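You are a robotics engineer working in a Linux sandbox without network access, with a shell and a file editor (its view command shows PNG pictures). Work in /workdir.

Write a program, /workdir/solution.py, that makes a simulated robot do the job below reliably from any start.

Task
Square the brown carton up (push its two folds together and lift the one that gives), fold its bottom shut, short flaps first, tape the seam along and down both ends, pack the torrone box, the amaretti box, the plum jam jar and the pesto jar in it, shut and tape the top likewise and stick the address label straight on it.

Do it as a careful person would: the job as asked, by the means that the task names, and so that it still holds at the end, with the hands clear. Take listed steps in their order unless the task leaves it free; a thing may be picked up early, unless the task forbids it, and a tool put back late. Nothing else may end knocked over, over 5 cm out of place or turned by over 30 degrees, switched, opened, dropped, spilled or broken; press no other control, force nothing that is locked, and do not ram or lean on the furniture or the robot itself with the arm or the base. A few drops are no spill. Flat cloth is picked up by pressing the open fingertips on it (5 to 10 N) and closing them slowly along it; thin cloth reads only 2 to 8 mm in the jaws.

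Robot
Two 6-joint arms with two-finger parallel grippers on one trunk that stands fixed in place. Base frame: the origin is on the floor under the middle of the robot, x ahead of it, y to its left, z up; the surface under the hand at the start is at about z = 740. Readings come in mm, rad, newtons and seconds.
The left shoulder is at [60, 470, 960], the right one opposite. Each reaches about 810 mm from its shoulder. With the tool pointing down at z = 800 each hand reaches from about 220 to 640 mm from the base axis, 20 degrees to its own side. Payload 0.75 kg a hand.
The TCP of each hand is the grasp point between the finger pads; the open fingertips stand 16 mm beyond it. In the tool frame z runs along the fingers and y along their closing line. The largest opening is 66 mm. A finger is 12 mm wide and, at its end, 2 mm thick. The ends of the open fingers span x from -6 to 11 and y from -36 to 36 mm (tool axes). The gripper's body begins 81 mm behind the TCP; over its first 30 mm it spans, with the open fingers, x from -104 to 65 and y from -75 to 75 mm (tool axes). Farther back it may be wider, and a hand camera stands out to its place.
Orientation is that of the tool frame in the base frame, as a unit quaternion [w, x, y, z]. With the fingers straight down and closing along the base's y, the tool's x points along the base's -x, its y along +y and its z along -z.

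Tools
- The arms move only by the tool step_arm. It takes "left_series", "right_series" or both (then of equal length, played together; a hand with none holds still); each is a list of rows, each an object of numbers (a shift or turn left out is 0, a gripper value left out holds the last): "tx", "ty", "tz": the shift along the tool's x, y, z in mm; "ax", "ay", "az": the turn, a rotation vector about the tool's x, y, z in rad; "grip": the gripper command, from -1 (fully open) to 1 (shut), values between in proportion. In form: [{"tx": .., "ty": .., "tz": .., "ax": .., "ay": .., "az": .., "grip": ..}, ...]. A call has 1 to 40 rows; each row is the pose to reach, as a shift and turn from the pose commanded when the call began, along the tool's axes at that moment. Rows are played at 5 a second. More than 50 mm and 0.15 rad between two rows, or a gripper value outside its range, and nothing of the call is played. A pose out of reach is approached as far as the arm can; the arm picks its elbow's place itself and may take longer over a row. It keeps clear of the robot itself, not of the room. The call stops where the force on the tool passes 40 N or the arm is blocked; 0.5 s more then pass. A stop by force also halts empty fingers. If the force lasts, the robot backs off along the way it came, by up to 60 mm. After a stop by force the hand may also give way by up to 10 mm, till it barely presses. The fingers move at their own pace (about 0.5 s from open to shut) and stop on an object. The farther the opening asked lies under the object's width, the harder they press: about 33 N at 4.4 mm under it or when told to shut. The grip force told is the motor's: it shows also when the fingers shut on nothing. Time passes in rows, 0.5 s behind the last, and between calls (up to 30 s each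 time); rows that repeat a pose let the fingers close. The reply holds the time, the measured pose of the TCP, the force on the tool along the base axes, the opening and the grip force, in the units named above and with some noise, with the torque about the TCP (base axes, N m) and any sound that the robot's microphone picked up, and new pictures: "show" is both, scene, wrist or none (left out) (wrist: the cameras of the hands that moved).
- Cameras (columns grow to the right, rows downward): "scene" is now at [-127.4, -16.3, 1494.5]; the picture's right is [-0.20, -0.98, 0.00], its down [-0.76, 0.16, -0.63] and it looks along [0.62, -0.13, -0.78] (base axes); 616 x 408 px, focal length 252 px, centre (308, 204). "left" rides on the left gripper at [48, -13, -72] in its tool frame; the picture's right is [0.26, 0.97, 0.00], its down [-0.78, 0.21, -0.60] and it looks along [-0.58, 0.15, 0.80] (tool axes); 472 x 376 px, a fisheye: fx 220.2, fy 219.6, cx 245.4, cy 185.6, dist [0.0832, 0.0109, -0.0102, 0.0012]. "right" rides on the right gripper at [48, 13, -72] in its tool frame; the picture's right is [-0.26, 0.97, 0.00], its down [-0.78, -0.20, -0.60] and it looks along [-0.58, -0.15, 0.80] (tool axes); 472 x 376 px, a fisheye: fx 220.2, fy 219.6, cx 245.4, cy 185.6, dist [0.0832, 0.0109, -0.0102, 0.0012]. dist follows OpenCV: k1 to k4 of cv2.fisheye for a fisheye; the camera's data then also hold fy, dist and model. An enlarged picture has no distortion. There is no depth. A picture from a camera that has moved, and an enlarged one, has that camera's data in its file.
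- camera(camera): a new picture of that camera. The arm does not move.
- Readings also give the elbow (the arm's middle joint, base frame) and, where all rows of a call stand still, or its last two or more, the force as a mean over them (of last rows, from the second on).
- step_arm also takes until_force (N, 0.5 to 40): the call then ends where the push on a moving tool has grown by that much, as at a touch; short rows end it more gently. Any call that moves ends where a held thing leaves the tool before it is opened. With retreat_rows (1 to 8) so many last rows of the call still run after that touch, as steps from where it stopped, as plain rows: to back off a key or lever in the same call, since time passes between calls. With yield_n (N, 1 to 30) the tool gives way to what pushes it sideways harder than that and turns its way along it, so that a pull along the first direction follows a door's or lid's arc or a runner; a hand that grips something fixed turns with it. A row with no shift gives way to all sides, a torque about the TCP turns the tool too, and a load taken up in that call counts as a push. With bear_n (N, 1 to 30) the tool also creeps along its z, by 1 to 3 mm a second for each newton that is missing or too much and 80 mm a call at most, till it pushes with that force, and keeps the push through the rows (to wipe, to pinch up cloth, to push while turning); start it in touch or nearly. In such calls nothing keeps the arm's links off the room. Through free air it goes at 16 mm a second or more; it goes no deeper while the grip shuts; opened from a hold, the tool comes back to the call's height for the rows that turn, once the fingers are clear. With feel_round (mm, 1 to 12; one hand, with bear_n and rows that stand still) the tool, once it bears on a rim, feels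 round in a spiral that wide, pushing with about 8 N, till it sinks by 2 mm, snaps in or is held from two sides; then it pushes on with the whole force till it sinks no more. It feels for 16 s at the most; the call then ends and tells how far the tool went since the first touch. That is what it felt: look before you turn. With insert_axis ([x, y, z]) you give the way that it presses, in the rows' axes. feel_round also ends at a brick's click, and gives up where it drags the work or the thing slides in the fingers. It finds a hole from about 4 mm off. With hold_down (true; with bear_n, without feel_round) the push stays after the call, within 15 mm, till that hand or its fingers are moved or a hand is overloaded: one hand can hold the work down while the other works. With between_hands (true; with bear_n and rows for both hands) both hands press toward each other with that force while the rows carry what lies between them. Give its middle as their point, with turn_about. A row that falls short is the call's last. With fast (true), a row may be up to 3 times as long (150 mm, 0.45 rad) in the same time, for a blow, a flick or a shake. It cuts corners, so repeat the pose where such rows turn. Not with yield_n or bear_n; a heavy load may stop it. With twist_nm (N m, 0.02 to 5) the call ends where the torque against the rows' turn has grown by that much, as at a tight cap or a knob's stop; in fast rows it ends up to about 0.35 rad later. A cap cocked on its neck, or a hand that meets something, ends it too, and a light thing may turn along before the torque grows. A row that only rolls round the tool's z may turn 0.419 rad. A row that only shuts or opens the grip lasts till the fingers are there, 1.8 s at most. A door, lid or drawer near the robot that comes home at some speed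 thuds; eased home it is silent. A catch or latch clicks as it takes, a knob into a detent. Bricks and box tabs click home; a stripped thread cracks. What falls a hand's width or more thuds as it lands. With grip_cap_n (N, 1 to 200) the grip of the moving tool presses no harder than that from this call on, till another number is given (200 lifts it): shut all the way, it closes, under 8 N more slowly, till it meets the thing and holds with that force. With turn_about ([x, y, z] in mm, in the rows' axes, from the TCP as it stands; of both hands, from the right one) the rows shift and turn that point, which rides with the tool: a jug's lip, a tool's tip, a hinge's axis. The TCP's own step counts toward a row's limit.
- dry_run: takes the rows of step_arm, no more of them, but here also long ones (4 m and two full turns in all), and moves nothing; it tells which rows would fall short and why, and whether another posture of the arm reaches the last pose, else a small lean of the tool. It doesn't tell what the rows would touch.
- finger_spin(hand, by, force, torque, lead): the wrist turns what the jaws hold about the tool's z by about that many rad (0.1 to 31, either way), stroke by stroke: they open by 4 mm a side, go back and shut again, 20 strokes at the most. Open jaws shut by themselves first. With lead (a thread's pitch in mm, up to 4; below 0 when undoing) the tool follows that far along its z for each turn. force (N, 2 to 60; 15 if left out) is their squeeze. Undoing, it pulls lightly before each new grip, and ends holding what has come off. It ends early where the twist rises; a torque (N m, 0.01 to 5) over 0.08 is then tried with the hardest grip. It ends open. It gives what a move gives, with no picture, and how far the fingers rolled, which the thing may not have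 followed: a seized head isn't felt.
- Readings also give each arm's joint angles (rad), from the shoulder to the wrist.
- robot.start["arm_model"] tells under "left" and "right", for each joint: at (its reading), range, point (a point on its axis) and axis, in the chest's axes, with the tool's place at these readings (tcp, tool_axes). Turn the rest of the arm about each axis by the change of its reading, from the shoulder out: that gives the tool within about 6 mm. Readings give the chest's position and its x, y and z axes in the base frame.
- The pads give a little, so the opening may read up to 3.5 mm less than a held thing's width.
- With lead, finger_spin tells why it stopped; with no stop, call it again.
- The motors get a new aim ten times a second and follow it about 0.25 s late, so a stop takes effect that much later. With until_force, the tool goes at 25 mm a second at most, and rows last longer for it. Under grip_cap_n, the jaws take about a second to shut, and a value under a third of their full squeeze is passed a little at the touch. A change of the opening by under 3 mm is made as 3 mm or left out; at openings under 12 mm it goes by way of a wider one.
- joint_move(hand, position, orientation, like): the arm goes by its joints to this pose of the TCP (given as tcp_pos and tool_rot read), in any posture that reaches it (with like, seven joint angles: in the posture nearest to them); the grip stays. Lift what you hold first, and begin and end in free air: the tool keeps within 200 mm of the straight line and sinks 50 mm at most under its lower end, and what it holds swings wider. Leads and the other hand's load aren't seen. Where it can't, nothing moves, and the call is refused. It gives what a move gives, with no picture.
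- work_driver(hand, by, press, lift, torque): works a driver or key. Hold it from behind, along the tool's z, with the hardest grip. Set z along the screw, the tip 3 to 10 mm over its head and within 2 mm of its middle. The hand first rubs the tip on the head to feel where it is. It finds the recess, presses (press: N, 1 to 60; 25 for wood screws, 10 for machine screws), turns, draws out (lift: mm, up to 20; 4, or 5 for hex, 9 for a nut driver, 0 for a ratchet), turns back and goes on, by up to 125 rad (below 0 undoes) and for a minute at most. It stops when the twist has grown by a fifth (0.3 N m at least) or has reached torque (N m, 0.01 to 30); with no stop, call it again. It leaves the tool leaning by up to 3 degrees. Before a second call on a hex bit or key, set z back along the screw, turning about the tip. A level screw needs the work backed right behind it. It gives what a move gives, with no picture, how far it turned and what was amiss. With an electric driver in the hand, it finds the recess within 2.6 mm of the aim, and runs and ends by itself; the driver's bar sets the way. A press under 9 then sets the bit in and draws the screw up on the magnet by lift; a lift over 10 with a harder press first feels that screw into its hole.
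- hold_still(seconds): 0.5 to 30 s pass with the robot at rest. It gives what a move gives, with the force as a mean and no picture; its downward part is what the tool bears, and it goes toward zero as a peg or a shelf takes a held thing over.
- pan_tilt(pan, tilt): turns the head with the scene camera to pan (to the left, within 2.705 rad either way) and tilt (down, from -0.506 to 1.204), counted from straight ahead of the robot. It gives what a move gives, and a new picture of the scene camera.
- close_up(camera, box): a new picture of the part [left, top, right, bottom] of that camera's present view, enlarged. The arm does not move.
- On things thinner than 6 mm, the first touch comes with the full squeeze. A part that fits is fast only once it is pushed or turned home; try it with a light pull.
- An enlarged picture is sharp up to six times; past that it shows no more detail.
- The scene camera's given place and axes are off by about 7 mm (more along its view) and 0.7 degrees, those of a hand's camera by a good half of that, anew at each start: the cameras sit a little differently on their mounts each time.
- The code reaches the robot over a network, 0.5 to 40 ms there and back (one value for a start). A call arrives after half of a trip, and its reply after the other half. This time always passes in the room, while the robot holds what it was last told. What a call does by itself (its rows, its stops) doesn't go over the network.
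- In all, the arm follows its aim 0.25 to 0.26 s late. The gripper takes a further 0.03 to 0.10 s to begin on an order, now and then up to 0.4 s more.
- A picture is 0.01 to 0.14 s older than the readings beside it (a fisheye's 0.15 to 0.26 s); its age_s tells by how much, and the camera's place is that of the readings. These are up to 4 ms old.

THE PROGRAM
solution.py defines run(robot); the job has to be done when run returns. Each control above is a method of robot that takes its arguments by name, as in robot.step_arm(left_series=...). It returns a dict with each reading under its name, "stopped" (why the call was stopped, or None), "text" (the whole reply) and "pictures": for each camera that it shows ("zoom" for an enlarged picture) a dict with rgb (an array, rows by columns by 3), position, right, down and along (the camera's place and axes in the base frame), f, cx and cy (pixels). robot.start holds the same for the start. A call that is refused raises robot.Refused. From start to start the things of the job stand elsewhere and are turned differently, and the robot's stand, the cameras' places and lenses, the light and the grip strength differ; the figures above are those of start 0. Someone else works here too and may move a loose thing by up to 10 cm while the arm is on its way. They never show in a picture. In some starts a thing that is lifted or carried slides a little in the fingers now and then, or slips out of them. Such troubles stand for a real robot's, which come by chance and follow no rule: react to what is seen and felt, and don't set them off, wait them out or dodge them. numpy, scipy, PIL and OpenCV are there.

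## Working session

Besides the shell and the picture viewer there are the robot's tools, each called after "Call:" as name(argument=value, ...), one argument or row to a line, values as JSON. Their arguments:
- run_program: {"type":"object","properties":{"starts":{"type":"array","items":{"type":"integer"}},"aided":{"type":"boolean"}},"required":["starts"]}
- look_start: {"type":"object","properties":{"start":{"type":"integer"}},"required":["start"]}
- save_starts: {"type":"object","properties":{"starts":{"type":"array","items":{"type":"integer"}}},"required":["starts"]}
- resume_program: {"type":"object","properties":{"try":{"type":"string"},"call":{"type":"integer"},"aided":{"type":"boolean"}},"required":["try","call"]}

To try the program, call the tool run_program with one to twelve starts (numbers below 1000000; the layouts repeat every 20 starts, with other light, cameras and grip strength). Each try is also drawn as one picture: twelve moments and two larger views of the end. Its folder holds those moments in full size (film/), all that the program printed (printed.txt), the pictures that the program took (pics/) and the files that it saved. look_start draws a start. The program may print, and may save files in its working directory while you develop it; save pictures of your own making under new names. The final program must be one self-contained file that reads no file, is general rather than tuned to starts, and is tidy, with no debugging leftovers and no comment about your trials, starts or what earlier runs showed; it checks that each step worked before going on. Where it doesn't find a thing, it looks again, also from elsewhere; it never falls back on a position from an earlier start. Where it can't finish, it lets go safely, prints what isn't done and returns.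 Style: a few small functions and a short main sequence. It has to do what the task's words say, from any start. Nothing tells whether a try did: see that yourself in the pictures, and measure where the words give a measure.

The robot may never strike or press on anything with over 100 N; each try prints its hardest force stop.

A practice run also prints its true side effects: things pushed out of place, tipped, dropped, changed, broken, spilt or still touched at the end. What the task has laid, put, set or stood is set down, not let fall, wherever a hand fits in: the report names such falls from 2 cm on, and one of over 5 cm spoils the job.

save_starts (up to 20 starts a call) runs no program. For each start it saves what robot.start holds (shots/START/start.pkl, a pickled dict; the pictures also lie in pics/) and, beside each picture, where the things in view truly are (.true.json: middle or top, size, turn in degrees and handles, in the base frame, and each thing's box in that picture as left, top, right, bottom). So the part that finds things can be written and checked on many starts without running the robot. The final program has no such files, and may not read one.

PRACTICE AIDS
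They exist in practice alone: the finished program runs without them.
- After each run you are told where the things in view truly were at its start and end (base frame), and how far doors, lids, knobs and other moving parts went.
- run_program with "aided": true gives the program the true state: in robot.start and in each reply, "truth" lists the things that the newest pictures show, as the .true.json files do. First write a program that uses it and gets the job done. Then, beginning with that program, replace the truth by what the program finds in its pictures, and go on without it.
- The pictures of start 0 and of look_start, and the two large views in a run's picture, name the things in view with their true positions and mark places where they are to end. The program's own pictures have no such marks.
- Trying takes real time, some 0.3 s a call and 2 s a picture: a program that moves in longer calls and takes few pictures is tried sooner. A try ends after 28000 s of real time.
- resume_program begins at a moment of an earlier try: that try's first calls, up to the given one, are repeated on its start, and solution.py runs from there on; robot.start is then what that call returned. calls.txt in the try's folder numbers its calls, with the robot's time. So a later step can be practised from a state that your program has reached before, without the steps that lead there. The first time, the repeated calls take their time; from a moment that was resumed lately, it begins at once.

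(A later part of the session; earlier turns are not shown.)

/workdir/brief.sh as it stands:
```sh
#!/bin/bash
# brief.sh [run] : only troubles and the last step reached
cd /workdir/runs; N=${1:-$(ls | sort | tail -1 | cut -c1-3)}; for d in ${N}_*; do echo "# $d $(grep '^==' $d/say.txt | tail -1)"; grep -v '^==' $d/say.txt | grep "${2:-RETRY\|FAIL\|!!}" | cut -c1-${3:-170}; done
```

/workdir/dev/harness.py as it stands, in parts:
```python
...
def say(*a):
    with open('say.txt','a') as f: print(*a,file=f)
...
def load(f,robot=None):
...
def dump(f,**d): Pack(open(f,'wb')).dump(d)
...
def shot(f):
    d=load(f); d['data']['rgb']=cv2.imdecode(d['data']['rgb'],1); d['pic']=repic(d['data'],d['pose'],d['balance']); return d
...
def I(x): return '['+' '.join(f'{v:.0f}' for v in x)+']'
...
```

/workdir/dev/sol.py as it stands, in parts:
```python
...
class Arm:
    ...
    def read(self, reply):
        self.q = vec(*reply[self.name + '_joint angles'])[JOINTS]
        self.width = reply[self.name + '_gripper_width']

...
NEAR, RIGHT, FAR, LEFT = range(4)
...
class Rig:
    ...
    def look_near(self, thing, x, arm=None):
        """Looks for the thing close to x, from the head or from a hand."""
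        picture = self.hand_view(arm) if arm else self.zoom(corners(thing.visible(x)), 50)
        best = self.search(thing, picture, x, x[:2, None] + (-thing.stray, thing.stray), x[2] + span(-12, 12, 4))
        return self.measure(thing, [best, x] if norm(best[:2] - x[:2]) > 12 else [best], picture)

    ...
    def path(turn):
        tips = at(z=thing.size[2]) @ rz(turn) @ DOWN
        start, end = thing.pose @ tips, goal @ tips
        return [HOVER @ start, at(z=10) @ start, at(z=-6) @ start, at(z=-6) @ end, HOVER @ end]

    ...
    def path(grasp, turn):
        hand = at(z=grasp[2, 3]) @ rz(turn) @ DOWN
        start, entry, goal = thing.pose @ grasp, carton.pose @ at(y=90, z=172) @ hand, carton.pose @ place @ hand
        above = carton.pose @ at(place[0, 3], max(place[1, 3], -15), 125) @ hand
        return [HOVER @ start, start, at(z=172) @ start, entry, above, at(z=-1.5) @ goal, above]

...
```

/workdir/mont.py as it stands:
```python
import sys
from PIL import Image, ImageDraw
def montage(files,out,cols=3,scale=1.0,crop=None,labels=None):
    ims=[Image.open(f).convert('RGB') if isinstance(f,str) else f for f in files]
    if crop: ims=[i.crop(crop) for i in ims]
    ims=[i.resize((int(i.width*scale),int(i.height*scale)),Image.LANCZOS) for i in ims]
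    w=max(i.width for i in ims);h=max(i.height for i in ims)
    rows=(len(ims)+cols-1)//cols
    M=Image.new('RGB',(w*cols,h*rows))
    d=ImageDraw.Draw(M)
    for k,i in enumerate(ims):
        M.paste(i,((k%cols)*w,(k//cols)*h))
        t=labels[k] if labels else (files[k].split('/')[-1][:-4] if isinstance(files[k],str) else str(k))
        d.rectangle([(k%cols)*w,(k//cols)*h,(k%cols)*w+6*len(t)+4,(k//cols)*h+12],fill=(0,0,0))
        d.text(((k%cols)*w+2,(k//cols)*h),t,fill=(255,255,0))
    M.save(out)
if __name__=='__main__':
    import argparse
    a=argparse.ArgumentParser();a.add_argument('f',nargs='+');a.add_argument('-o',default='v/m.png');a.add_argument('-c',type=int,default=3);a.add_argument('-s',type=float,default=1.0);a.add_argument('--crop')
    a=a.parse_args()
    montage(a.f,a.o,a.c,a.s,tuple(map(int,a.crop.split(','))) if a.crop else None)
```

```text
truly, at the start (base frame, mm): brown carton middle [302.0, -201.0, 742.0], turned -97.0 degrees; torrone box middle [310.0, 45.0, 755.0], turned -89.0 degrees; brown carton inside top [253.0, -195.0, 823.0], turned -97.0 degrees; amaretti box middle [407.0, 106.0, 758.0], turned 63.0 degrees; plum jam jar middle [231.0, 5.0, 770.0], turned -101.0 degrees; pesto jar middle [238.0, 104.0, 770.0], turned -76.0 degrees; address label middle [556.0, 41.0, 815.0], turned -79.0 degrees; brown carton left wall middle [306.0, -166.0, 748.0], turned to 2.0 degrees (shut 90.0, open 0.0); brown carton left top flap middle [398.0, -177.0, 748.0], turned to 0.0 degrees (shut 90.0, open 0.0); brown carton front top flap middle [398.0, -213.0, 742.0], turned to 0.0 degrees (shut 90.0, open 0.0); brown carton back wall middle [282.0, -359.0, 751.0], turned to 178.0 degrees (shut 90.0, open 0.0); brown carton back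 top flap middle [378.0, -371.0, 751.0], turned to 0.0 degrees (shut 90.0, open 0.0); brown carton left bottom flap middle [215.0, -154.0, 748.0], turned to 0.0 degrees (shut 90.0, open 0.0); brown carton front bottom flap middle [206.0, -189.0, 742.0], turned to 0.0 degrees (shut 90.0, open 0.0); label feeder middle [581.0, 46.0, 777.0], turned -79.0 degrees; brown carton back bottom flap middle [187.0, -347.0, 751.0], turned to 0.0 degrees (shut 90.0, open 0.0)
truly, at the end (base frame, mm): brown carton middle [405.0, -151.0, 797.0], turned -56.0 degrees; address label middle [372.0, -182.0, 855.0], turned -146.0 degrees; brown carton right top flap middle [380.0, -263.0, 848.0], turned to 92.3 degrees (shut 90.0, open 0.0); red tape gun middle [389.0, -577.0, 769.0], turned 21.0 degrees; brown carton right wall middle [403.0, -296.0, 797.0], turned to 87.8 degrees (shut 90.0, open 0.0); brown carton back top flap middle [306.0, -224.0, 853.0], turned to 90.3 degrees (shut 90.0, open 0.0); brown carton front top flap middle [371.0, -174.0, 853.0], turned to 90.3 degrees (shut 90.0, open 0.0); brown carton back wall middle [272.0, -247.0, 797.0], turned to 92.2 degrees (shut 90.0, open 0.0); brown carton left top flap middle [298.0, -135.0, 849.0], turned to 90.0 degrees (shut 90.0, open 0.0); leaflet middle [716.0, -300.0, 873.0], turned -94.0 degrees
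truly, parts that move: brown carton left wall turns from 90 (shut) to 0 (open) degrees: 2 at the start, 2 to 135 on the way, 87.8 at the end; brown carton left top flap turns from 90 (shut) to 0 (open) degrees: 0 at the start, -105.4 to 143.8 on the way, 90 at the end; brown carton front top flap turns from 90 (shut) to 0 (open) degrees: 0 at the start, -104 to 90.3 on the way, 90.3 at the end; brown carton back wall turns from 90 (shut) to 0 (open) degrees: 178 at the start, 45 to 178 on the way, 92.2 at the end; brown carton back top flap turns from 90 (shut) to 0 (open) degrees: 0 at the start, -103.4 to 90.4 on the way, 90.3 at the end; brown carton left bottom flap turns from 90 (shut) to 0 (open) degrees: 0 at the start, 0 to 153.4 on the way, 89.7 at the end; brown carton front bottom flap turns from 90 (shut) to 0 (open) degrees: 0 at the start, 0 to 90.4 on the way, 90 at the end; brown carton back bottom flap turns from 90 (shut) to 0 (open) degrees: 0 at the start, 0 to 90.7 on the way, 90 at the end

start 239: the program ran to its end; ended at 1259 s after 900 calls; force stops 0; side effects: none; picture: runs/099_start239/film.png
truly, at the start (base frame, mm): brown carton middle [386.0, -151.0, 742.0], turned -124.0 degrees; torrone box middle [296.0, 94.0, 755.0], turned -91.0 degrees; brown carton inside top [345.0, -124.0, 823.0], turned -124.0 degrees; amaretti box middle [393.0, 90.0, 758.0], turned -89.0 degrees; plum jam jar middle [262.0, 219.0, 770.0], turned -55.0 degrees; pesto jar middle [380.0, 220.0, 770.0], turned -88.0 degrees; address label middle [490.0, 82.0, 815.0], turned -77.0 degrees; label feeder middle [515.0, 88.0, 777.0], turned -77.0 degrees; brown carton left bottom flap middle [329.0, -71.0, 748.0], turned to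 0.0 degrees (shut 90.0, open 0.0); brown carton front bottom flap middle [306.0, -98.0, 742.0], turned to 0.0 degrees (shut 90.0, open 0.0); brown carton left wall middle [405.0, -122.0, 748.0], turned to 2.0 degrees (shut 90.0, open 0.0); brown carton back bottom flap middle [217.0, -231.0, 751.0], turned to 0.0 degrees (shut 90.0, open 0.0); brown carton back wall middle [297.0, -284.0, 751.0], turned to 178.0 degrees (shut 90.0, open 0.0); brown carton left top flap middle [482.0, -174.0, 748.0], turned to 0.0 degrees (shut 90.0, open 0.0); brown carton front top flap middle [466.0, -205.0, 742.0], turned to 0.0 degrees (shut 90.0, open 0.0); brown carton back top flap middle [377.0, -338.0, 751.0], turned to 0.0 degrees (shut 90.0, open 0.0)
truly, at the end (base frame, mm): brown carton middle [402.0, -158.0, 797.0], turned -57.0 degrees; address label middle [370.0, -185.0, 855.0], turned -147.0 degrees; brown carton right top flap middle [376.0, -270.0, 848.0], turned to 92.2 degrees (shut 90.0, open 0.0); red tape gun middle [359.0, -533.0, 769.0], turned 0.0 degrees; brown carton right wall middle [399.0, -303.0, 797.0], turned to 87.7 degrees (shut 90.0, open 0.0); brown carton back top flap middle [303.0, -230.0, 853.0], turned to 90.3 degrees (shut 90.0, open 0.0); brown carton front top flap middle [368.0, -180.0, 853.0], turned to 90.3 degrees (shut 90.0, open 0.0); brown carton back wall middle [269.0, -252.0, 797.0], turned to 92.3 degrees (shut 90.0, open 0.0); brown carton left top flap middle [295.0, -141.0, 849.0], turned to 90.0 degrees (shut 90.0, open 0.0)
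truly, parts that move: brown carton left bottom flap turns from 90 (shut) to 0 (open) degrees: 0 at the start, 0 to 165.9 on the way, 89.7 at the end; brown carton front bottom flap turns from 90 (shut) to 0 (open) degrees: 0 at the start, 0 to 90.6 on the way, 90 at the end; brown carton left wall turns from 90 (shut) to 0 (open) degrees: 2 at the start, 2 to 135 on the way, 87.7 at the end; brown carton back bottom flap turns from 90 (shut) to 0 (open) degrees: 0 at the start, 0 to 90.5 on the way, 90 at the end; brown carton back wall turns from 90 (shut) to 0 (open) degrees: 178 at the start, 45 to 178 on the way, 92.3 at the end; brown carton left top flap turns from 90 (shut) to 0 (open) degrees: 0 at the start, -110.7 to 143.5 on the way, 90 at the end; brown carton front top flap turns from 90 (shut) to 0 (open) degrees: 0 at the start, -105 to 90.3 on the way, 90.3 at the end; brown carton back top flap turns from 90 (shut) to 0 (open) degrees: 0 at the start, -103.7 to 90.4 on the way, 90.3 at the end
```

```bash
cd /workdir; ./brief.sh 099 "RETRY\|FAIL\|!!\|MISS" 190; tail -n 2 runs/099_*/printed.txt | cut -c1-200 | grep -v '^$' | head -40
```

```text
# 099_start223 == 23 call 950 t 1284 real 2950
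  !! stopped 312 stopped in row 11 (right hand): the held thing left the tool; the comm
   RETRY 410 'the tape gun was moved') tape_seam:2093 take_gun:1995 take:1665
# 099_start224 == 23 call 920 t 1282 real 2940
# 099_start225 == 23 call 917 t 1280 real 2924
  !! stopped 292 stopped in row 4 (right hand): the held thing left the tool; the comma
# 099_start226 == 5 call 303 t 367 real 730
   RETRY 331 'the flaps spring back') fold_short_flaps:1599 bend:1595
   RETRY 361 'the flaps spring back') fold_short_flaps:1599 bend:1595
   RETRY 389 'the flaps spring back') fold_short_flaps:1599 bend:1595
   RETRY 419 'the flaps spring back') fold_short_flaps:1599 bend:1595
   RETRY 448 'the flaps spring back') fold_short_flaps:1599 bend:1595
FAIL 6 Trouble('the flaps spring back') call 454 @insist:2260 fold_short_flaps:1599 bend:1595 check:26
# 099_start227 == 23 call 933 t 1259 real 2904
  !! stopped 295 stopped in row 6 (right hand): the held thing left the tool; the comma
   RETRY 604 'the amaretti box was moved') pack:1899 carry:1682 take:1665
# 099_start228 == 19 call 760 t 1026 real 2299
   RETRY 142 'the torrone box was moved') set_aside:1776 move_to:1711 carry:1682 take:1665
  !! stopped 323 stopped in row 6 (right hand): the held thing left the tool; the comma
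  !! stopped 809 stopped in row 4 (right hand): the held thing left the tool; the comma
   RETRY 809 'a move was stopped (stopped in row 4 (right hand): the held thing left the tool; the comman tape_seam:2104 reach:976 play:954 recover:968
   RETRY 817 'the tape gun cannot be moved out of the way') park_gun:1861 set_gun_right:1826 drag_gun:1792
   RETRY 824 'the tape gun cannot be moved out of the way') park_gun:1861 set_gun_right:1826 drag_gun:1792
   RETRY 831 'the tape gun cannot be moved out of the way') park_gun:1861 set_gun_right:1826 drag_gun:1792
   RETRY 838 'the tape gun cannot be moved out of the way') park_gun:1861 set_gun_right:1826 drag_gun:1792
   RETRY 845 'the tape gun cannot be moved out of the way') park_gun:1861 set_gun_right:1826 drag_gun:1792
   RETRY 851 'the tape gun cannot be moved out of the way') tape_seam:2090 insist:2260 park_gun:1861 set_gun_right:1826 drag_gun:1792
   RETRY 858 'the tape gun cannot be moved out of the way') park_gun:1861 set_gun_right:1826 drag_gun:1792
   RETRY 865 'the tape gun cannot be moved out of the way') park_gun:1861 set_gun_right:1826 drag_gun:1792
   RETRY 872 'the tape gun cannot be moved out of the way') park_gun:1861 set_gun_right:1826 drag_gun:1792
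   RETRY 879 'the tape gun cannot be moved out of the way') park_gun:1861 set_gun_right:1826 drag_gun:1792
   RETRY 886 'the tape gun cannot be moved out of the way') park_gun:1861 set_gun_right:1826 drag_gun:1792
   RETRY 892 'the tape gun cannot be moved out of the way') tape_seam:2090 insist:2260 park_gun:1861 set_gun_right:1826 drag_gun:1792
   RETRY 899 'the tape gun cannot be moved out of the way') park_gun:1861 set_gun_right:1826 drag_gun:1792
   RETRY 906 'the tape gun cannot be moved out of the way') park_gun:1861 set_gun_right:1826 drag_gun:1792
   RETRY 913 'the tape gun cannot be moved out of the way') park_gun:1861 set_gun_right:1826 drag_gun:1792
   RETRY 920 'the tape gun cannot be moved out of the way') park_gun:1861 set_gun_right:1826 drag_gun:1792
   RETRY 927 'the tape gun cannot be moved out of the way') park_gun:1861 set_gun_right:1826 drag_gun:1792
   RETRY 933 'the tape gun cannot be moved out of the way') tape_seam:2090 insist:2260 park_gun:1861 set_gun_right:1826 drag_gun:1792
   RETRY 940 'the tape gun cannot be moved out of the way') park_gun:1861 set_gun_right:1826 drag_gun:1792
   RETRY 947 'the tape gun cannot be moved out of the way') park_gun:1861 set_gun_right:1826 drag_gun:1792
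   RETRY 954 'the tape gun cannot be moved out of the way') park_gun:1861 set_gun_right:1826 drag_gun:1792
   RETRY 961 'the tape gun cannot be moved out of the way') park_gun:1861 set_gun_right:1826 drag_gun:1792
   RETRY 968 'the tape gun cannot be moved out of the way') park_gun:1861 set_gun_right:1826 drag_gun:1792
   RETRY 974 'the tape gun cannot be moved out of the way') tape_seam:2090 insist:2260 park_gun:1861 set_gun_right:1826 drag_gun:1792
FAIL 20 Trouble('the tape gun cannot be moved out of the way') call 980 @insist:2260 tape_seam:2090 insist:2260 park_gun:1861 set_gun_right:1826 drag_gun:1792 move_to:1715
# 099_start229 == 23 call 893 t 1245 real 2864
  !! refused 832 joint_move it found no way there; nothing moved
# 099_start230 == 23 call 908 t 1250 real 2900
   5 head carton MISS 0.40 [350 -150 18 2 0 0 0 0]  
# 099_start231 == 23 call 924 t 1276 real 2944
  !! stopped 277 stopped in row 9 (right hand): the held thing left the tool; the comma
   RETRY 329 'the flaps spring back') fold_short_flaps:1599 bend:1595
# 099_start235 == 23 call 897 t 1224 real 2892
  !! stopped 280 stopped in row 4 (right hand): the held thing left the tool; the comma
# 099_start236 == 23 call 937 t 1267 real 2963
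  !! stopped 206 stopped in row 6 (left hand): the held thing left the tool; the comman
   RETRY 206 'a move was stopped (stopped in row 6 (left hand): the held thing left the tool; the command set_aside:1776 move_to:1711 carry:1686 reach:976 play:954 recover:968
  !! stopped 228 stopped in row 6 (left hand): the held thing left the tool; the comman
   RETRY 228 'a move was stopped (stopped in row 6 (left hand): the held thing left the tool; the command set_aside:1776 move_to:1711 carry:1686 reach:976 play:954 recover:968
  !! stopped 314 stopped in row 10 (right hand): the held thing left the tool; the comm
# 099_start239 == 23 call 900 t 1259 real 2950
  !! stopped 288 stopped in row 9 (right hand): the held thing left the tool; the comma
==> runs/099_start223/printed.txt <==
==> runs/099_start224/printed.txt <==
==> runs/099_start225/printed.txt <==
==> runs/099_start226/printed.txt <==
==> runs/099_start227/printed.txt <==
==> runs/099_start228/printed.txt <==
==> runs/099_start229/printed.txt <==
==> runs/099_start230/printed.txt <==
==> runs/099_start231/printed.txt <==
==> runs/099_start235/printed.txt <==
==> runs/099_start236/printed.txt <==
==> runs/099_start239/printed.txt <==
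```

```bash
cd /workdir; sed -n '/== 5/,$p' runs/099_start226/say.txt | cut -c1-170 | head -40; ls runs/099_start226/shots | tr '\n' ' '; head -5 dev/ov.py; head -3 dev/look.py; sed -n '/== 19/,$p' runs/099_start228/say.txt | cut -c1-170 | head -24;  ls runs/099_start228/shots | tail -50 | tr '\n' ' '
```

```text
== 5 call 303 t 367 real 730
   RETRY 331 'the flaps spring back') fold_short_flaps:1599 bend:1595
   RETRY 361 'the flaps spring back') fold_short_flaps:1599 bend:1595
   RETRY 389 'the flaps spring back') fold_short_flaps:1599 bend:1595
   RETRY 419 'the flaps spring back') fold_short_flaps:1599 bend:1595
   RETRY 448 'the flaps spring back') fold_short_flaps:1599 bend:1595
FAIL 6 Trouble('the flaps spring back') call 454 @insist:2260 fold_short_flaps:1599 bend:1595 check:26
0003.pkl 0004.pkl 0005.pkl 0006.pkl 0007.pkl 0008.pkl 0009.pkl 0013.pkl 0016.pkl 0019.pkl 0022.pkl 0026.pkl 0029.pkl 0032.pkl 0035.pkl 0038.pkl 0042.pkl 0046.pkl 0049.pkl 0055.pkl 0058.pkl 0061.pkl 0064.pkl 0067.pkl 0070.pkl 0073.pkl 0076.pkl 0080.pkl 0083.pkl 0087.pkl 0090.pkl 0093.pkl 0095.pkl 0096.pkl 0097.pkl 0098.pkl 0099.pkl 0100.pkl 0101.pkl 0102.pkl 0103.pkl 0104.pkl 0105.pkl 0106.pkl 0107.pkl 0108.pkl 0109.pkl 0110.pkl 0112.pkl 0116.pkl 0119.pkl 0134.pkl 0135.pkl 0139.pkl 0143.pkl 0158.pkl 0159.pkl 0164.pkl 0169.pkl 0183.pkl 0184.pkl 0188.pkl 0191.pkl 0201.pkl 0202.pkl 0207.pkl 0212.pkl 0227.pkl 0230.pkl 0234.pkl 0242.pkl 0244.pkl 0246.pkl 0251.pkl 0267.pkl 0272.pkl 0284.pkl 0293.pkl 0299.pkl 0302.pkl 0304.pkl 0305.pkl 0312.pkl 0331.pkl 0338.pkl 0339.pkl 0343.pkl 0361.pkl 0368.pkl 0369.pkl 0373.pkl 0389.pkl 0396.pkl 0397.pkl 0401.pkl 0419.pkl 0426.pkl 0427.pkl 0431.pkl 0448.pkl 0455.pkl """ov.py cols scale RUN:N[:thing].. : shots with the outline of the things as believed before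 the picture -> v/a.png"""
import sys; sys.path[:0]=['/workdir/dev','/workdir']
from harness import *
from mont import montage
from PIL import Image
"""look.py cols scale RUN:N:thing.. : repeats look_near on shots; before in yellow, after in red -> v/a.png"""
import sys; sys.path[:0]=['/workdir/dev','/workdir']
from harness import *
== 19 call 760 t 1026 real 2299
  !! stopped 809 stopped in row 4 (right hand): the held thing left the tool; the comma
   RETRY 809 'a move was stopped (stopped in row 4 (right hand): the held thing left the tool; the comman tape_seam:2104 reach:976 play:954 recover:968
   RETRY 817 'the tape gun cannot be moved out of the way') park_gun:1861 set_gun_right:1826 drag_gun:1792
   RETRY 824 'the tape gun cannot be moved out of the way') park_gun:1861 set_gun_right:1826 drag_gun:1792
   RETRY 831 'the tape gun cannot be moved out of the way') park_gun:1861 set_gun_right:1826 drag_gun:1792
   RETRY 838 'the tape gun cannot be moved out of the way') park_gun:1861 set_gun_right:1826 drag_gun:1792
   RETRY 845 'the tape gun cannot be moved out of the way') park_gun:1861 set_gun_right:1826 drag_gun:1792
   RETRY 851 'the tape gun cannot be moved out of the way') tape_seam:2090 insist:2260 park_gun:1861 set_gun_right:1826 drag_gun:1792
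   RETRY 858 'the tape gun cannot be moved out of the way') park_gun:1861 set_gun_right:1826 drag_gun:1792
   RETRY 865 'the tape gun cannot be moved out of the way') park_gun:1861 set_gun_right:1826 drag_gun:1792
   RETRY 872 'the tape gun cannot be moved out of the way') park_gun:1861 set_gun_right:1826 drag_gun:1792
   RETRY 879 'the tape gun cannot be moved out of the way') park_gun:1861 set_gun_right:1826 drag_gun:1792
   RETRY 886 'the tape gun cannot be moved out of the way') park_gun:1861 set_gun_right:1826 drag_gun:1792
   RETRY 892 'the tape gun cannot be moved out of the way') tape_seam:2090 insist:2260 park_gun:1861 set_gun_right:1826 drag_gun:1792
   RETRY 899 'the tape gun cannot be moved out of the way') park_gun:1861 set_gun_right:1826 drag_gun:1792
   RETRY 906 'the tape gun cannot be moved out of the way') park_gun:1861 set_gun_right:1826 drag_gun:1792
   RETRY 913 'the tape gun cannot be moved out of the way') park_gun:1861 set_gun_right:1826 drag_gun:1792
   RETRY 920 'the tape gun cannot be moved out of the way') park_gun:1861 set_gun_right:1826 drag_gun:1792
   RETRY 927 'the tape gun cannot be moved out of the way') park_gun:1861 set_gun_right:1826 drag_gun:1792
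   RETRY 933 'the tape gun cannot be moved out of the way') tape_seam:2090 insist:2260 park_gun:1861 set_gun_right:1826 drag_gun:1792
   RETRY 940 'the tape gun cannot be moved out of the way') park_gun:1861 set_gun_right:1826 drag_gun:1792
   RETRY 947 'the tape gun cannot be moved out of the way') park_gun:1861 set_gun_right:1826 drag_gun:1792
   RETRY 954 'the tape gun cannot be moved out of the way') park_gun:1861 set_gun_right:1826 drag_gun:1792
0655.pkl 0658.pkl 0659.pkl 0663.pkl 0668.pkl 0684.pkl 0685.pkl 0689.pkl 0692.pkl 0704.pkl 0706.pkl 0710.pkl 0733.pkl 0735.pkl 0736.pkl 0740.pkl 0759.pkl 0761.pkl 0762.pkl 0770.pkl 0777.pkl 0778.pkl 0783.pkl 0788.pkl 0800.pkl 0801.pkl 0805.pkl 0808.pkl 0816.pkl 0817.pkl 0824.pkl 0831.pkl 0838.pkl 0845.pkl 0858.pkl 0865.pkl 0872.pkl 0879.pkl 0886.pkl 0899.pkl 0906.pkl 0913.pkl 0920.pkl 0927.pkl 0940.pkl 0947.pkl 0954.pkl 0961.pkl 0968.pkl 0981.pkl 
```

```bash
cd /workdir; python3 dev/look.py 2 1 099_start226:331:carton 099_start226:361:carton 099_start231:329:carton 099_start226:448:carton
```

```text
099_start226:331:carton [336 16 1 87 -1 96 -1 96] -> [338 14 1 89 0 9 -1 104] True 0.83 edges [195 -896 496]
099_start226:361:carton [338 14 1 89 -0 96 -1 96] -> [338 14 2 88 0 10 -0 105] True 0.83 edges [195 -896 496]
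099_start231:329:carton [334 17 2 86 -1 96 -1 96] -> [337 19 3 88 -1 106 -1 13] True 0.95 edges [195 -996 396]
099_start226:448:carton [340 14 2 89 0 96 -0 96] -> [340 14 2 89 0 10 -0 103] True 0.83 edges [195 -896 496]
```

View /workdir/v/a.png

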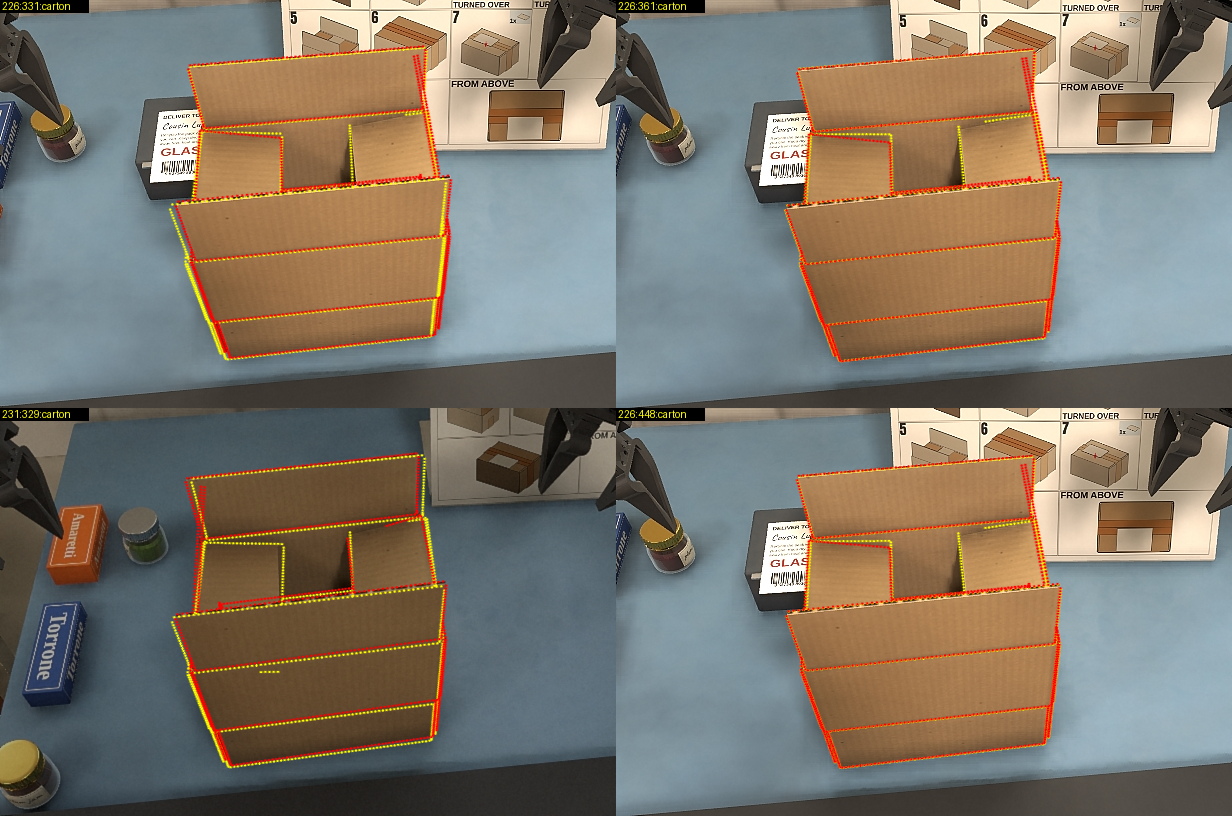

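```bash
cd /workdir; ls dev; ls -d runs/*/shots | cut -d/ -f2 | cut -c1-3 | uniq -c | tr '\n' ' '; du -sh runs; grep -l with_flaps_read dev/*.py; sed -n 120,175p dev/harness.py
```

```text
__pycache__
after.py
air.py
base.py
cal.pkl
calib.py
calls.py
drops.py
droptest.py
ed.py
exp_lay.py
fake.py
farflap.py
fitarm.py
flapdata.py
flaptest.py
fric.py
geo.py
goodsdata.py
goodstest.py
gunerr.py
guntest.py
gunx.py
harness.py
holdsearch.py
jarcol.py
jartest.py
jartest2.py
kin.py
labelf.py
labeltest.py
lay.py
look.py
looktest.py
mask.py
motion.py
ov.py
pics.py
plot.py
scan.py
scan2.py
scan3.py
scan4.py
searchtest.py
sol.py
stroke.py
t1.py
t2.py
t3.py
t4.py
t5.py
t6.py
t7.py
t8.py
tapeprof.py
tapetest.py
tcal.py
tfind.py
vision.py
world.py
     10 056       3 057       3 058       2 059       1 060       1 061       1 062       1 063       1 064       1 065       1 066       1 067       1 068       1 069       1 070       1 071       1 072       1 073       1 074       1 075       1 076       1 077       1 078       1 079       1 080       1 081       1 082       1 083       8 084       1 085       1 086       8 087      12 088       1 089       8 090       6 091       5 093       4 094       8 095      12 096       1 097      12 098      12 099 7.6G	runs
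dev/sol.py
    def after(ok,rig,th,x,pic):
        x=x[0]
        L=rig.robot; T={k:L.T[k] for k in L.fresh}; t=true_of(th,T) if ok else None; e=None if t is None else th.x[:3]-t
        if e is not None: e[2]=sol.wrapped(e[2])
        if th is rig.gun and 'red tape gun' in T and (th.fallen or not ok or sol.Gun.spread is None or gun_state(T['red tape gun'])[3:].max()>6): return say(f"   {L.n} {'hand' if pic.data.get('model')=='fisheye' else 'head'} gun {'' if ok else 'MISS '}{share[0]:.2f}",I(th.x if ok else x),'true',I(gun_state(T['red tape gun'])))
        if th is rig.carton and th.stance=='flat' and e is not None: rig.gauge=e
        if not ok or verbose>1 or isinstance(th,sol.Carton) and th.stance!='flat' and verbose or e is not None and hasattr(rig,'gun_home') and np.abs(e-(0 if th is rig.carton else getattr(rig,'gauge',0))).max()>(7 if verbose else 99):
            say(f"   {L.n} {'hand' if pic.data.get('model')=='fisheye' else 'head'} {th.name[:7]} {'' if ok else 'MISS '}{share[0]:.2f}",I(th.x if ok else x),'' if e is None else 'err'+I(e),joints_of(T) if isinstance(th,sol.Carton) else '')
    wrap(sol.Rig,'measure',after)
    wrap(sol,'tape_contrast',lambda r,*a:CON.append(r))
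    f0=sol.check_tape
    def ct(rig):
        try: f0(rig)
        finally: say('   tape',rig.robot.n,I(100*np.max(CON,0)) if CON else ''); CON.clear()
    sol.check_tape=ct; wrap(sol,'check_label',lambda r,rig:say('   label',*LAST[0])); wrap(sol,'fit',lambda r,*a,**k:LAST.__setitem__(0,r))
    wrap(sol,'back_off',before=lambda rig:say('   RETRY',rig.robot.n,repr(sys.exc_info()[1])[8:100],' '.join(f'{f.name}:{f.lineno}' for f in traceback.extract_tb(sys.exc_info()[2])[1:-1])))
def drive(robot,first=0,last=99,ck=None,retry=False,verbose=2,setup=None,tag=None,at_shot=None):
    """runs the steps first..last of the job, from the checkpoint after step first-1 of run ck"""
    ck=ck and (ck,str(first-1 if tag is None else tag)); rig=begin_shot(robot,ck[0],*at_shot,ck) if at_shot else begin(robot,ck); watch(verbose); setup and setup(rig)
    for k,(name,step,*a) in list(enumerate(sol.job(rig)))[first:last+1]:
        try: sol.insist(rig,step,*a) if retry else step(rig,*a)
        except Exception as e:
            say(f'FAIL {k} {repr(e)[:90]} call {rig.robot.n} @'+' '.join(f'{f.name}:{f.lineno}' for f in traceback.extract_tb(e.__traceback__)[1:])); rig.overview(); break
        if k in(8,15,17,20,22): peek(rig,f'after {k}',joints=True)
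        mark(rig,str(k))
    return rig
def peek(rig,tag='',zoom=None,joints=False):
    """a picture, and what the truth says of the carton and where the hands are"""
    c=rig.carton; L=rig.robot
    rig.zoom(sol.corners(c.solid(c.x)) if zoom is None else sol.vec(zoom),60 if zoom is None else 70); T={k:L.T[k] for k in L.fresh}; d=L.last
    say(' *',L.n,tag,'C',I(T['C']['centre']+[T['C']['yaw']+90]) if 'C' in T else '',joints_of(T) if joints else '',*[f"{a.name[0]}{I(a.pose[:3,3])}F{I(d[a.name+'_wrist_force'])}" for a in rig.arms])
def gun_truth(g,pose):
    """the gun's true frame from the truth's two points; the turn about their line is taken from the pose"""
    from sol import vec,unit,axes,at,inv
    def fr(a,b): a=unit(a); b=unit(b-a*(a@b)); return axes(a,b,np.cross(a,b))
    c,h=vec(*g['centre']),vec(*g['handles'][0]); F=fr(c-h,pose[:3,1])@inv(fr(vec(93.4,17,0),vec(0,1,0))); F[:3,3]=c; return F@at(142,-51,0)
def begin_shot(robot,run,n_shot,n,ck):
    """begins with the rig as it was at a picture of a run; ck=(run,step) gives the head's view"""
    rig=begin(robot,ck); new=load(glob.glob(f'/workdir/runs/{run}*/shots/{n_shot:04d}.pkl')[0],rig.robot)['rig']; new.head_view=rig.head_view; new.robot=rig.robot; new.robot.n=n; return new
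def gunlook(rig,lid,tag='',wide=90):
    """where the roller is, truly and as read, in the lid's frame"""
    from sol import vec,inv,corners,apply,at,HANDLE,difference
    L=rig.robot; arm=rig.right; F=arm.pose@rig.gun.in_hand; rig.zoom(np.r_[apply(F,[(0,0,0),(-200,50,0)]),apply(lid,[(0,-118,-40),(0,118,-40)])],wide*.5); T={k:L.T[k] for k in L.fresh}
    G=at(*np.r_[getattr(rig,'gauge',vec(-4,-1))[:2],0]); d=lambda F:(lambda M:I([*M[:3,3],np.degrees(np.arcsin(-M[1,0])),np.degrees(np.arcsin(M[0,0]))]))(inv(lid)@F)
    t=T.get('red tape gun'); c=T.get('C'); ct=true_of(rig.carton,T) if c else None
    say(f' g{L.n} {tag} read',d(F),'true',d(G@gun_truth(t,F)) if t else '-','C',I(np.r_[apply(inv(lid)@G,[*ct[:2],0])[:2],ct[2]-sol.yaw_of(lid),c['centre'][2]]) if c else '-','F',I(inv(lid)[:3,:3]@L.last['right_wrist_force']),f'w{arm.width:.1f}',' '.join(w for w in joints_of(T).split() if w[0] in 'kf' and len(w)>3),[n for n in T if 'tape' in n and 'gun' not in n] or '')
def resync(rig):
    """after begin_shot: takes the arms as they are at the resumed call"""
    for a in rig.arms: a.read(rig.robot.start); a.command=a.q+a.lead(a.q,0); a.note_free()
    rig.rest()
```

```bash
cd /workdir; cat > dev/flap2.py <<'EOF'
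"""flap2.py collect RUN.. : gathers the shots before and after each bend -> /workdir/state/flaps.pkl"""
import sys,re; sys.path.insert(0,'/workdir/dev')
from harness import *
from sol import *
STEP={6:([LEFT,RIGHT],96),7:([NEAR,FAR],49),10:([NEAR,FAR],-61),11:([LEFT,RIGHT],-63),18:([LEFT,RIGHT],96),19:([NEAR,FAR],49)}
def cases(runs):
    out=[]
    for run in sorted(sum([glob.glob('/workdir/runs/'+a+'*') for a in runs],[])):
        if not os.path.exists(run+'/say.txt'): continue
        marks={int(k):int(n) for k,n in re.findall(r'== (\d+) call (\d+)',open(run+'/say.txt').read())}
        S=sorted(int(f[-8:-4]) for f in glob.glob(run+'/shots/*.pkl'))
        for k,(walls,rest) in STEP.items():
            if k-1 not in marks: continue
            own=[n for n in S if marks[k-1]<n<=marks.get(k,10**6)]; first=True
            for a,b in pairwise(own):
                d=load(f'{run}/shots/{b:04d}.pkl'); c=d['rig'].carton
                if d['camera']=='scene' and d['data']['f']>300 and list(c.loose)==walls and c.x[4+walls[0]]==rest:
                    out.append((run[-12:],k,f'{run}/shots/{b:04d}.pkl',f'{run}/shots/{a:04d}.pkl' if first else None)); first=False
    return out
if __name__=='__main__':
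    C=cases(sys.argv[1:]); pickle.dump(C,open('/workdir/state/flaps.pkl','wb')); print(len(C))
EOF
time python3 dev/flap2.py 087 088 090 091 093 094 095 097 098 099
cat > dev/flap3.py <<'EOF'
"""flap3.py : reads the flaps in all gathered shots; after a bend, and before it as if it had been made"""
import sys; sys.path.insert(0,'/workdir/dev')
from flap2 import *
from multiprocessing import Pool
def one(c):
    name,k,after,before=c; walls,rest=STEP[k]; out=[]
    for f in (after,before):
        if f is None: out.append(None); continue
        d=shot(f); rig=d['rig']; C=rig.carton; rig.zoom=lambda *a:d['pic']; was=C.x[4:][walls].copy(); C.x[4:][walls]=rest; C.loose=walls
        ok=rig.look_near(C,C.x); out.append((ok,C.x[4:][walls],was))
    return out
if __name__=='__main__':
    C=[c for c in pickle.load(open('/workdir/state/flaps.pkl','rb')) if str(c[1]) in sys.argv[1:] or len(sys.argv)<2]
    with Pool(2) as p: R=p.map(one,C)
    for k,(walls,rest) in STEP.items():
        way=np.sign(rest); rows=[(c,r) for c,r in zip(C,R) if c[1]==k]
        if not rows: continue
        bad=[f"{c[0][:3]}/{c[0][-3:]}:{c[2][-8:-4]}{I(r[0][1])}{'' if r[0][0] else 'MISS'}" for c,r in rows if not r[0][0] or min(way*r[0][1])<=way*rest-22]
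        A=np.array([r[0][1] for c,r in rows]); N=[r[1] for c,r in rows if r[1]]
        print(k,len(rows),'after',I(np.percentile(A[:,0],(2,50,98))),I(np.percentile(A[:,1],(2,50,98))),'false alarms',bad)
        print('    before: passed as bent',sum(n[0] and min(way*n[1])>way*rest-22 for n in N),'of',len(N),'; single flaps read as bent',sum((way*n[1]>way*rest-22)*n[0] for n in N),'read right',sum((np.abs(n[1]-n[2])<15)*n[0] for n in N),'miss',sum(not n[0] for n in N))
EOF
time python3 dev/flap3.py
```

```text
305
Still running in the background as job /tmp/bash_jobs.1000/4b70d003e476 (pid 4390).
real	0m5.575s
user	0m4.815s
sys	0m0.496s
```

```bash
cd /workdir; cat /tmp/bash_jobs.1000/4b70d003e476/std*; python3 dev/ov.py 2 1 099_start228:805 099_start228:808:gun 099_start228:816:gun 099_start228:824:gun
```

```text
real	0m5.575s
user	0m4.815s
sys	0m0.496s

real	11m46.274s
user	22m59.089s
sys	0m0.939s
305
6 68 after [88 103 109] [10 104 109] false alarms ['/08/t10:0343[99 11]', '099/226:0331[104 9]', '099/226:0361[105 10]', '099/226:0389[84 10]', '099/226:0419[104 10]', '099/226:0448[103 10]', '099/231:0329[13 106]']
    before: passed as bent 0 of 63 ; single flaps read as bent [0 0] read right [63 63] miss 0
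7 62 after [51 52 56] [50 52 53] false alarms []
    before: passed as bent 0 of 62 ; single flaps read as bent [0 0] read right [62 62] miss 0
10 49 after [-64 -60 -58] [-63 -60 -53] false alarms ['098/219:0536[-25 -23]']
    before: passed as bent 0 of 49 ; single flaps read as bent [0 0] read right [49 49] miss 0
11 48 after [-68 -66 -63] [-68 -66 -65] false alarms []
    before: passed as bent 0 of 48 ; single flaps read as bent [0 0] read right [48 48] miss 0
18 40 after [86 100 105] [81 92 95] false alarms []
    before: passed as bent 0 of 40 ; single flaps read as bent [0 0] read right [40 40] miss 0
19 38 after [46 49 53] [44 46 57] false alarms []
    before: passed as bent 0 of 38 ; single flaps read as bent [0 0] read right [38 38] miss 0
```

View /workdir/v/a.png

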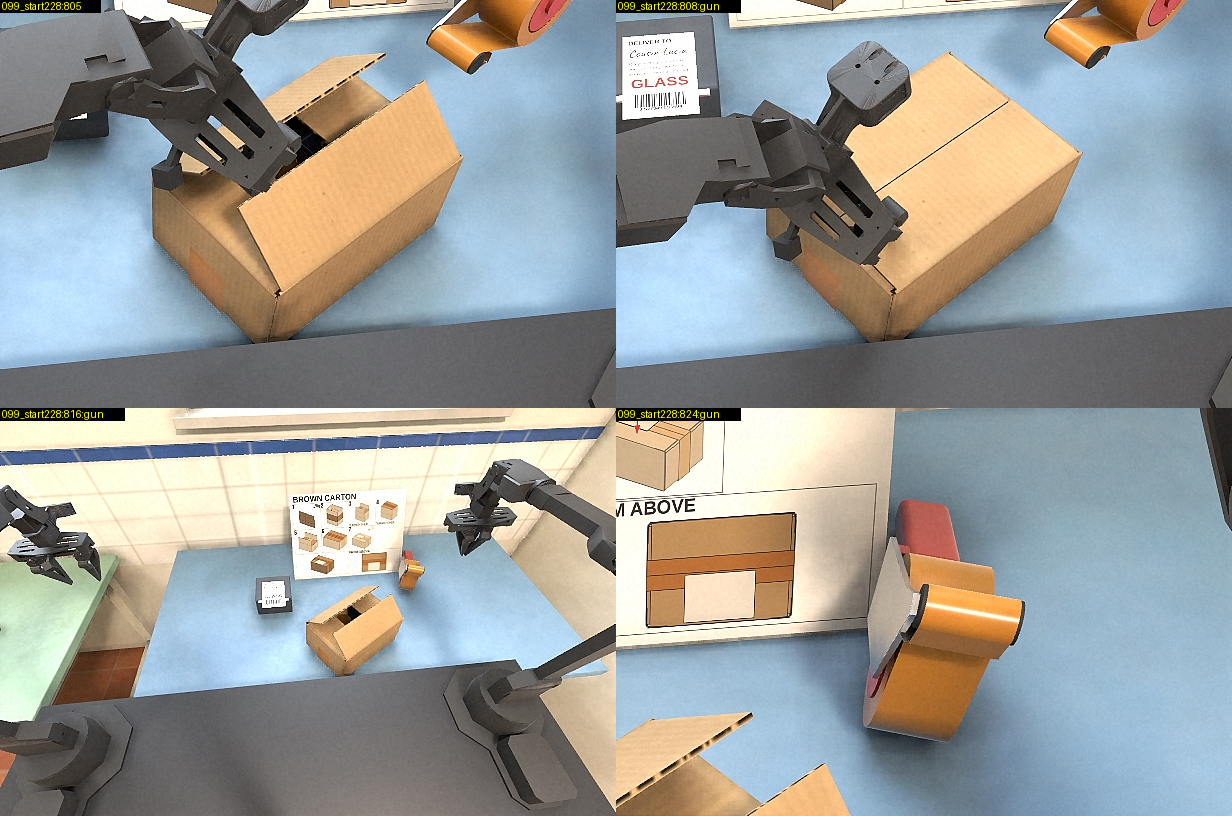

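```bash
cd /workdir; cat dev/droptest.py dev/drops.py; cat dev/kin.py | head -70
```

```text
"""python3 dev/droptest.py seed count : recovery of a gun dropped at random, on a kinematic robot"""
import sys; A=sys.argv[1:]; sys.argv=sys.argv[:1]
from kin import *
rng=np.random.default_rng(int(A[0])); moves=[]
def find(s,t):
    if t is s.gun and t.dropped:
        w=t.plate_side(t.x); t.x=np.r_[apply(spot(*t.x[:3]),(0,80*w,0))[:2],t.x[2]+w*t.resting(t.x).pitch,0]; t.dropped=False
    return 0
Rig.find=find; wrap(sol,'carry',before=lambda rig,arm,th,path:moves.append(I(th.x)))
for i in range(int(A[1])):
    n=rng.choice([1,2,3,6,9,11,12,16,18,19]); F=Fake(n); rig=F.rig=world(n,F); choose_places(rig); rig.busy=work_points(rig); c,g=rig.carton,rig.gun
    for th in rig.goods: th.x=None
    c.stance=rng.choice(['inverted','upright']); c.x=np.r_[rig.taping_place[:2,3],34,90,49,90,49,90]
    while True:
        g.x=np.r_[rng.uniform((260,-720,-180),(620,-330,180)),rng.choice([0,1,2,3,4])]
        if gaps(surface_points(g.solid(g.x),12),rig.solids(g)+TRUNK).min()>1 and corners(g.solid(g.x))[:,0].min()>rig.edges[0]-40: break
    x0=g.x.copy(); rig.rest(); t0=time.time(); F.near={}; moves.clear(); out='ok'
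    try: park_gun(rig)
    except (Trouble,AssertionError) as e: out=f'FAIL {e} @'+' '.join(f'{f.name}:{f.lineno}' for f in traceback.extract_tb(e.__traceback__)[1:-1])
    low=' '.join(f'{c}={v:.0f}@{l}' for c,(v,l) in F.near.items() if (v<-20 if 'table' in c else -70<v<4) and c[2:]!='tape g')
    print(n,c.stance[:3],I(x0),len(moves),I(g.x),f'{time.time()-t0:.0f}s',out,low,flush=True)
import sys; sys.path.insert(0,'/workdir/dev')
from harness import *
from sol import *
def drop(rig,rng):
    arm,gun=rig.right,rig.gun; f=Rig.play
    def play(rig,paths,speed=180,turn=35,touch=False):
        if speed==110 and turn==30:
            Rig.play=f; way=subdivide([[arm.aim,*paths[arm]]],20,15)[0]; k=rng.integers(1,len(way)); say('  drop at',k,'of',len(way))
            end=way[k]@turned(*rng.uniform(-20,20,3)); f(rig,{arm:way[:k]+([end] if arm.track(way[:k]+[end]) is not None else [])},speed,turn); rig.grip([arm],66); rig.wait(1); rig.grip([arm],0); raise Trouble('dropped')
        return f(rig,paths,speed,turn,touch)
    Rig.play=play
    try: take_gun(rig,lambda:{arm:[p@inv(gun.in_hand) for leg in tape_stroke(lid_of(rig.carton)).values() for p in leg]})
    finally: Rig.play=f
def loop(rig,count,first=0):
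    rng=np.random.default_rng(int(abs(rig.carton.x[0])*1000))
    for i in range(first,count):
        try: insist(rig,park_gun); insist(rig,shift_carton,rig.taping_place)
        except Exception as e: say(f'FAIL {i} {repr(e)[:90]} call {rig.robot.n} @'+' '.join(f'{f.name}:{f.lineno}' for f in traceback.extract_tb(e.__traceback__)[1:])); rig.overview(); return
        if i==count-1: return
        try: drop(rig,rng)
        except Trouble: sol.back_off(rig)
        mark(rig,f'd{i}')
def run(robot):
    rig=drive(robot,0,7,verbose=0,retry=True); loop(rig,7)
"""python3 dev/kin.py LAYOUT.. : plays the job on a purely kinematic robot, and tells clearances and failures"""
from world import *
LINE=open('/workdir/dev/sol.py').read().split('def viewpoints')[0].count('\n')
class Fake:
    class Refused(Exception): pass
    joint=0
    def __init__(s,n):
        s.start=pickle.load(open(f'/workdir/shots/{n}/start.pkl','rb')); s.arm={h:Arm(h,s.start) for h in('left','right')}; s.t=0; s.n=0; s.near={}
    def reply(s):
        r={'stopped':None,'time':s.t}; s.n+=1
        for h,a in s.arm.items(): r.update({h+'_joint angles':np.insert(a.q,2,0),h+'_gripper_width':a.width})
        return r
    def watch(s,h):
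        rig=s.rig; a=getattr(rig,h); a.q=s.arm[h].q; a.width=s.arm[h].width; P,t=a.body(a.q); o=rig.other(a); o.q=s.arm[o.name].q
        if not s.joint: s.near[h[0]+':bend']=min(s.near.get(h[0]+':bend',(1e9,0)),(abs(a.q[4])*50,next((f.lineno for f in traceback.extract_stack()[::-1] if f.filename.endswith('sol.py') and f.lineno>LINE),0)))
        for name,parts in [('trunk',TRUNK),('table',[TABLE_TOP]),('arm',o.parts())]+[(th.name[:6],th.solid(th.x)) for th in rig.things() if th is not rig.carton]:
            k=h[0]+':'+name; s.near[k]=min(s.near.get(k,(1e9,0)),((gaps(P,parts)-t).min(),next((f.lineno for f in traceback.extract_stack()[::-1] if f.filename.endswith('sol.py') and f.lineno>LINE),0)))
    def step_arm(s,**k):
        R={h:k[h+'_series'] for h in s.arm if h+'_series' in k}; n=len(next(iter(R.values()))); assert n<=40 and all(len(r)==n for r in R.values())
        base={h:s.arm[h].tcp(s.arm[h].command) for h in R}; last={h:np.zeros(6) for h in R}
        for i in range(n):
            for h in R:
                a=s.arm[h]; r=R[h][i]; a.mass,a.load=getattr(s.rig,h).mass,getattr(s.rig,h).load; l=last[h]
                v=last[h]=vec(*[r.get(x,0) for x in('tx','ty','tz','ax','ay','az')]); assert norm((v-l)[:3])<=50 and norm(difference(turned(*np.degrees(v[3:])),turned(*np.degrees(l[3:])))[1])<=8.59,('row too long',v-l)
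                if 'grip' in r: a.width=33*(1-r['grip']); a.width=s.grab(h) if a.width<1 else a.width; continue
                q=a.joints_for(base[h]@at(*v[:3])@turned(*np.degrees(v[3:]))@TIP,a.command); assert q is not None,'out of reach'
                a.command=q; a.q=np.clip(a.q,q-a.lead(q,1),q-a.lead(q,-1))
            if i%3==0 or i==n-1: [s.watch(h) for h in R]
        s.t+=n/5+.7; return s.reply()
    def grab(s,h):
        p=s.arm[h].pose[:3,3]
        for th in (s.rig.gun,*s.rig.goods):
            if th.x is not None and gaps(p[None],th.solid(th.x))[0]<0: return th.thickness-1
        return 0
    def joint_move(s,hand,position,orientation,like):
        a=s.arm[hand]; a.command=vec(*like)[JOINTS]; a.q=a.command-a.lead(a.command,0); s.t+=2.5; s.joint=1; s.watch(hand); s.joint=0; return s.reply()
    def hold_still(s,seconds): s.t+=seconds; return s.reply()
def fake_find(s,t):
    if t is s.carton and t.stance=='lying': t.x[3]=33 if t.x[3]<12 else 33.5 if t.x[3]==33 else 88
    return 0
Rig.find=fake_find; Rig.look_near=lambda *a:True; sol.measure_gun=lambda rig:0
Rig.find=fake_find
for name in ('check_label','on_feeder'): setattr(sol,name,lambda *a:0)
sol.tilt_in_hands=lambda *a:float(os.environ.get('TILT',0))
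sol.tape_contrast=lambda *a:1
class P: colours=lambda s,p:p*0+1
Rig.zoom=Rig.hand_view=lambda *a:P()
def lenient(ok,what):
    if not any(w in what for w in('give','do not hold')): check(ok,what)
sol.check=lenient
for n in map(int,sys.argv[1:]):
    F=Fake(n); rig=F.rig=world(n,F); rig.gun_home=rig.gun.x; choose_places(rig); rig.rest(); t0=time.time(); out=[]
    for k,(name,step,*a) in enumerate(job(rig)[2:],2):
        F.near={}; t=F.t
        try: step(rig,*a)
        except (Trouble,AssertionError) as e: out.append(f'FAIL {k} {name}: {e} @'+' '.join(f'{f.name}:{f.lineno}' for f in traceback.extract_tb(e.__traceback__)[1:-1])); break
        own=a[0].name[:6] if a and isinstance(a[0],Thing) else 'tape g' if 'tape' in name else 'label' if 'label' in name else ''
        low=' '.join(f'{c}={v:.0f}@{l}' for c,(v,l) in F.near.items() if (v<-10 and 'tape' not in name if 'table' in c else v<8) and c[2:]!=own)
        if low and k>1: out.append(f'[{k} {low}]')
        if k==5 and 'V' in os.environ: out.append(str([th.x[:3].round().astype(int).tolist() for th in (rig.gun,*rig.goods)]).replace(' ',''))
    print(n,f'sim {F.t:.0f}s {F.n} calls cpu {time.time()-t0:.0f}s',' '.join(out),flush=True)
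```

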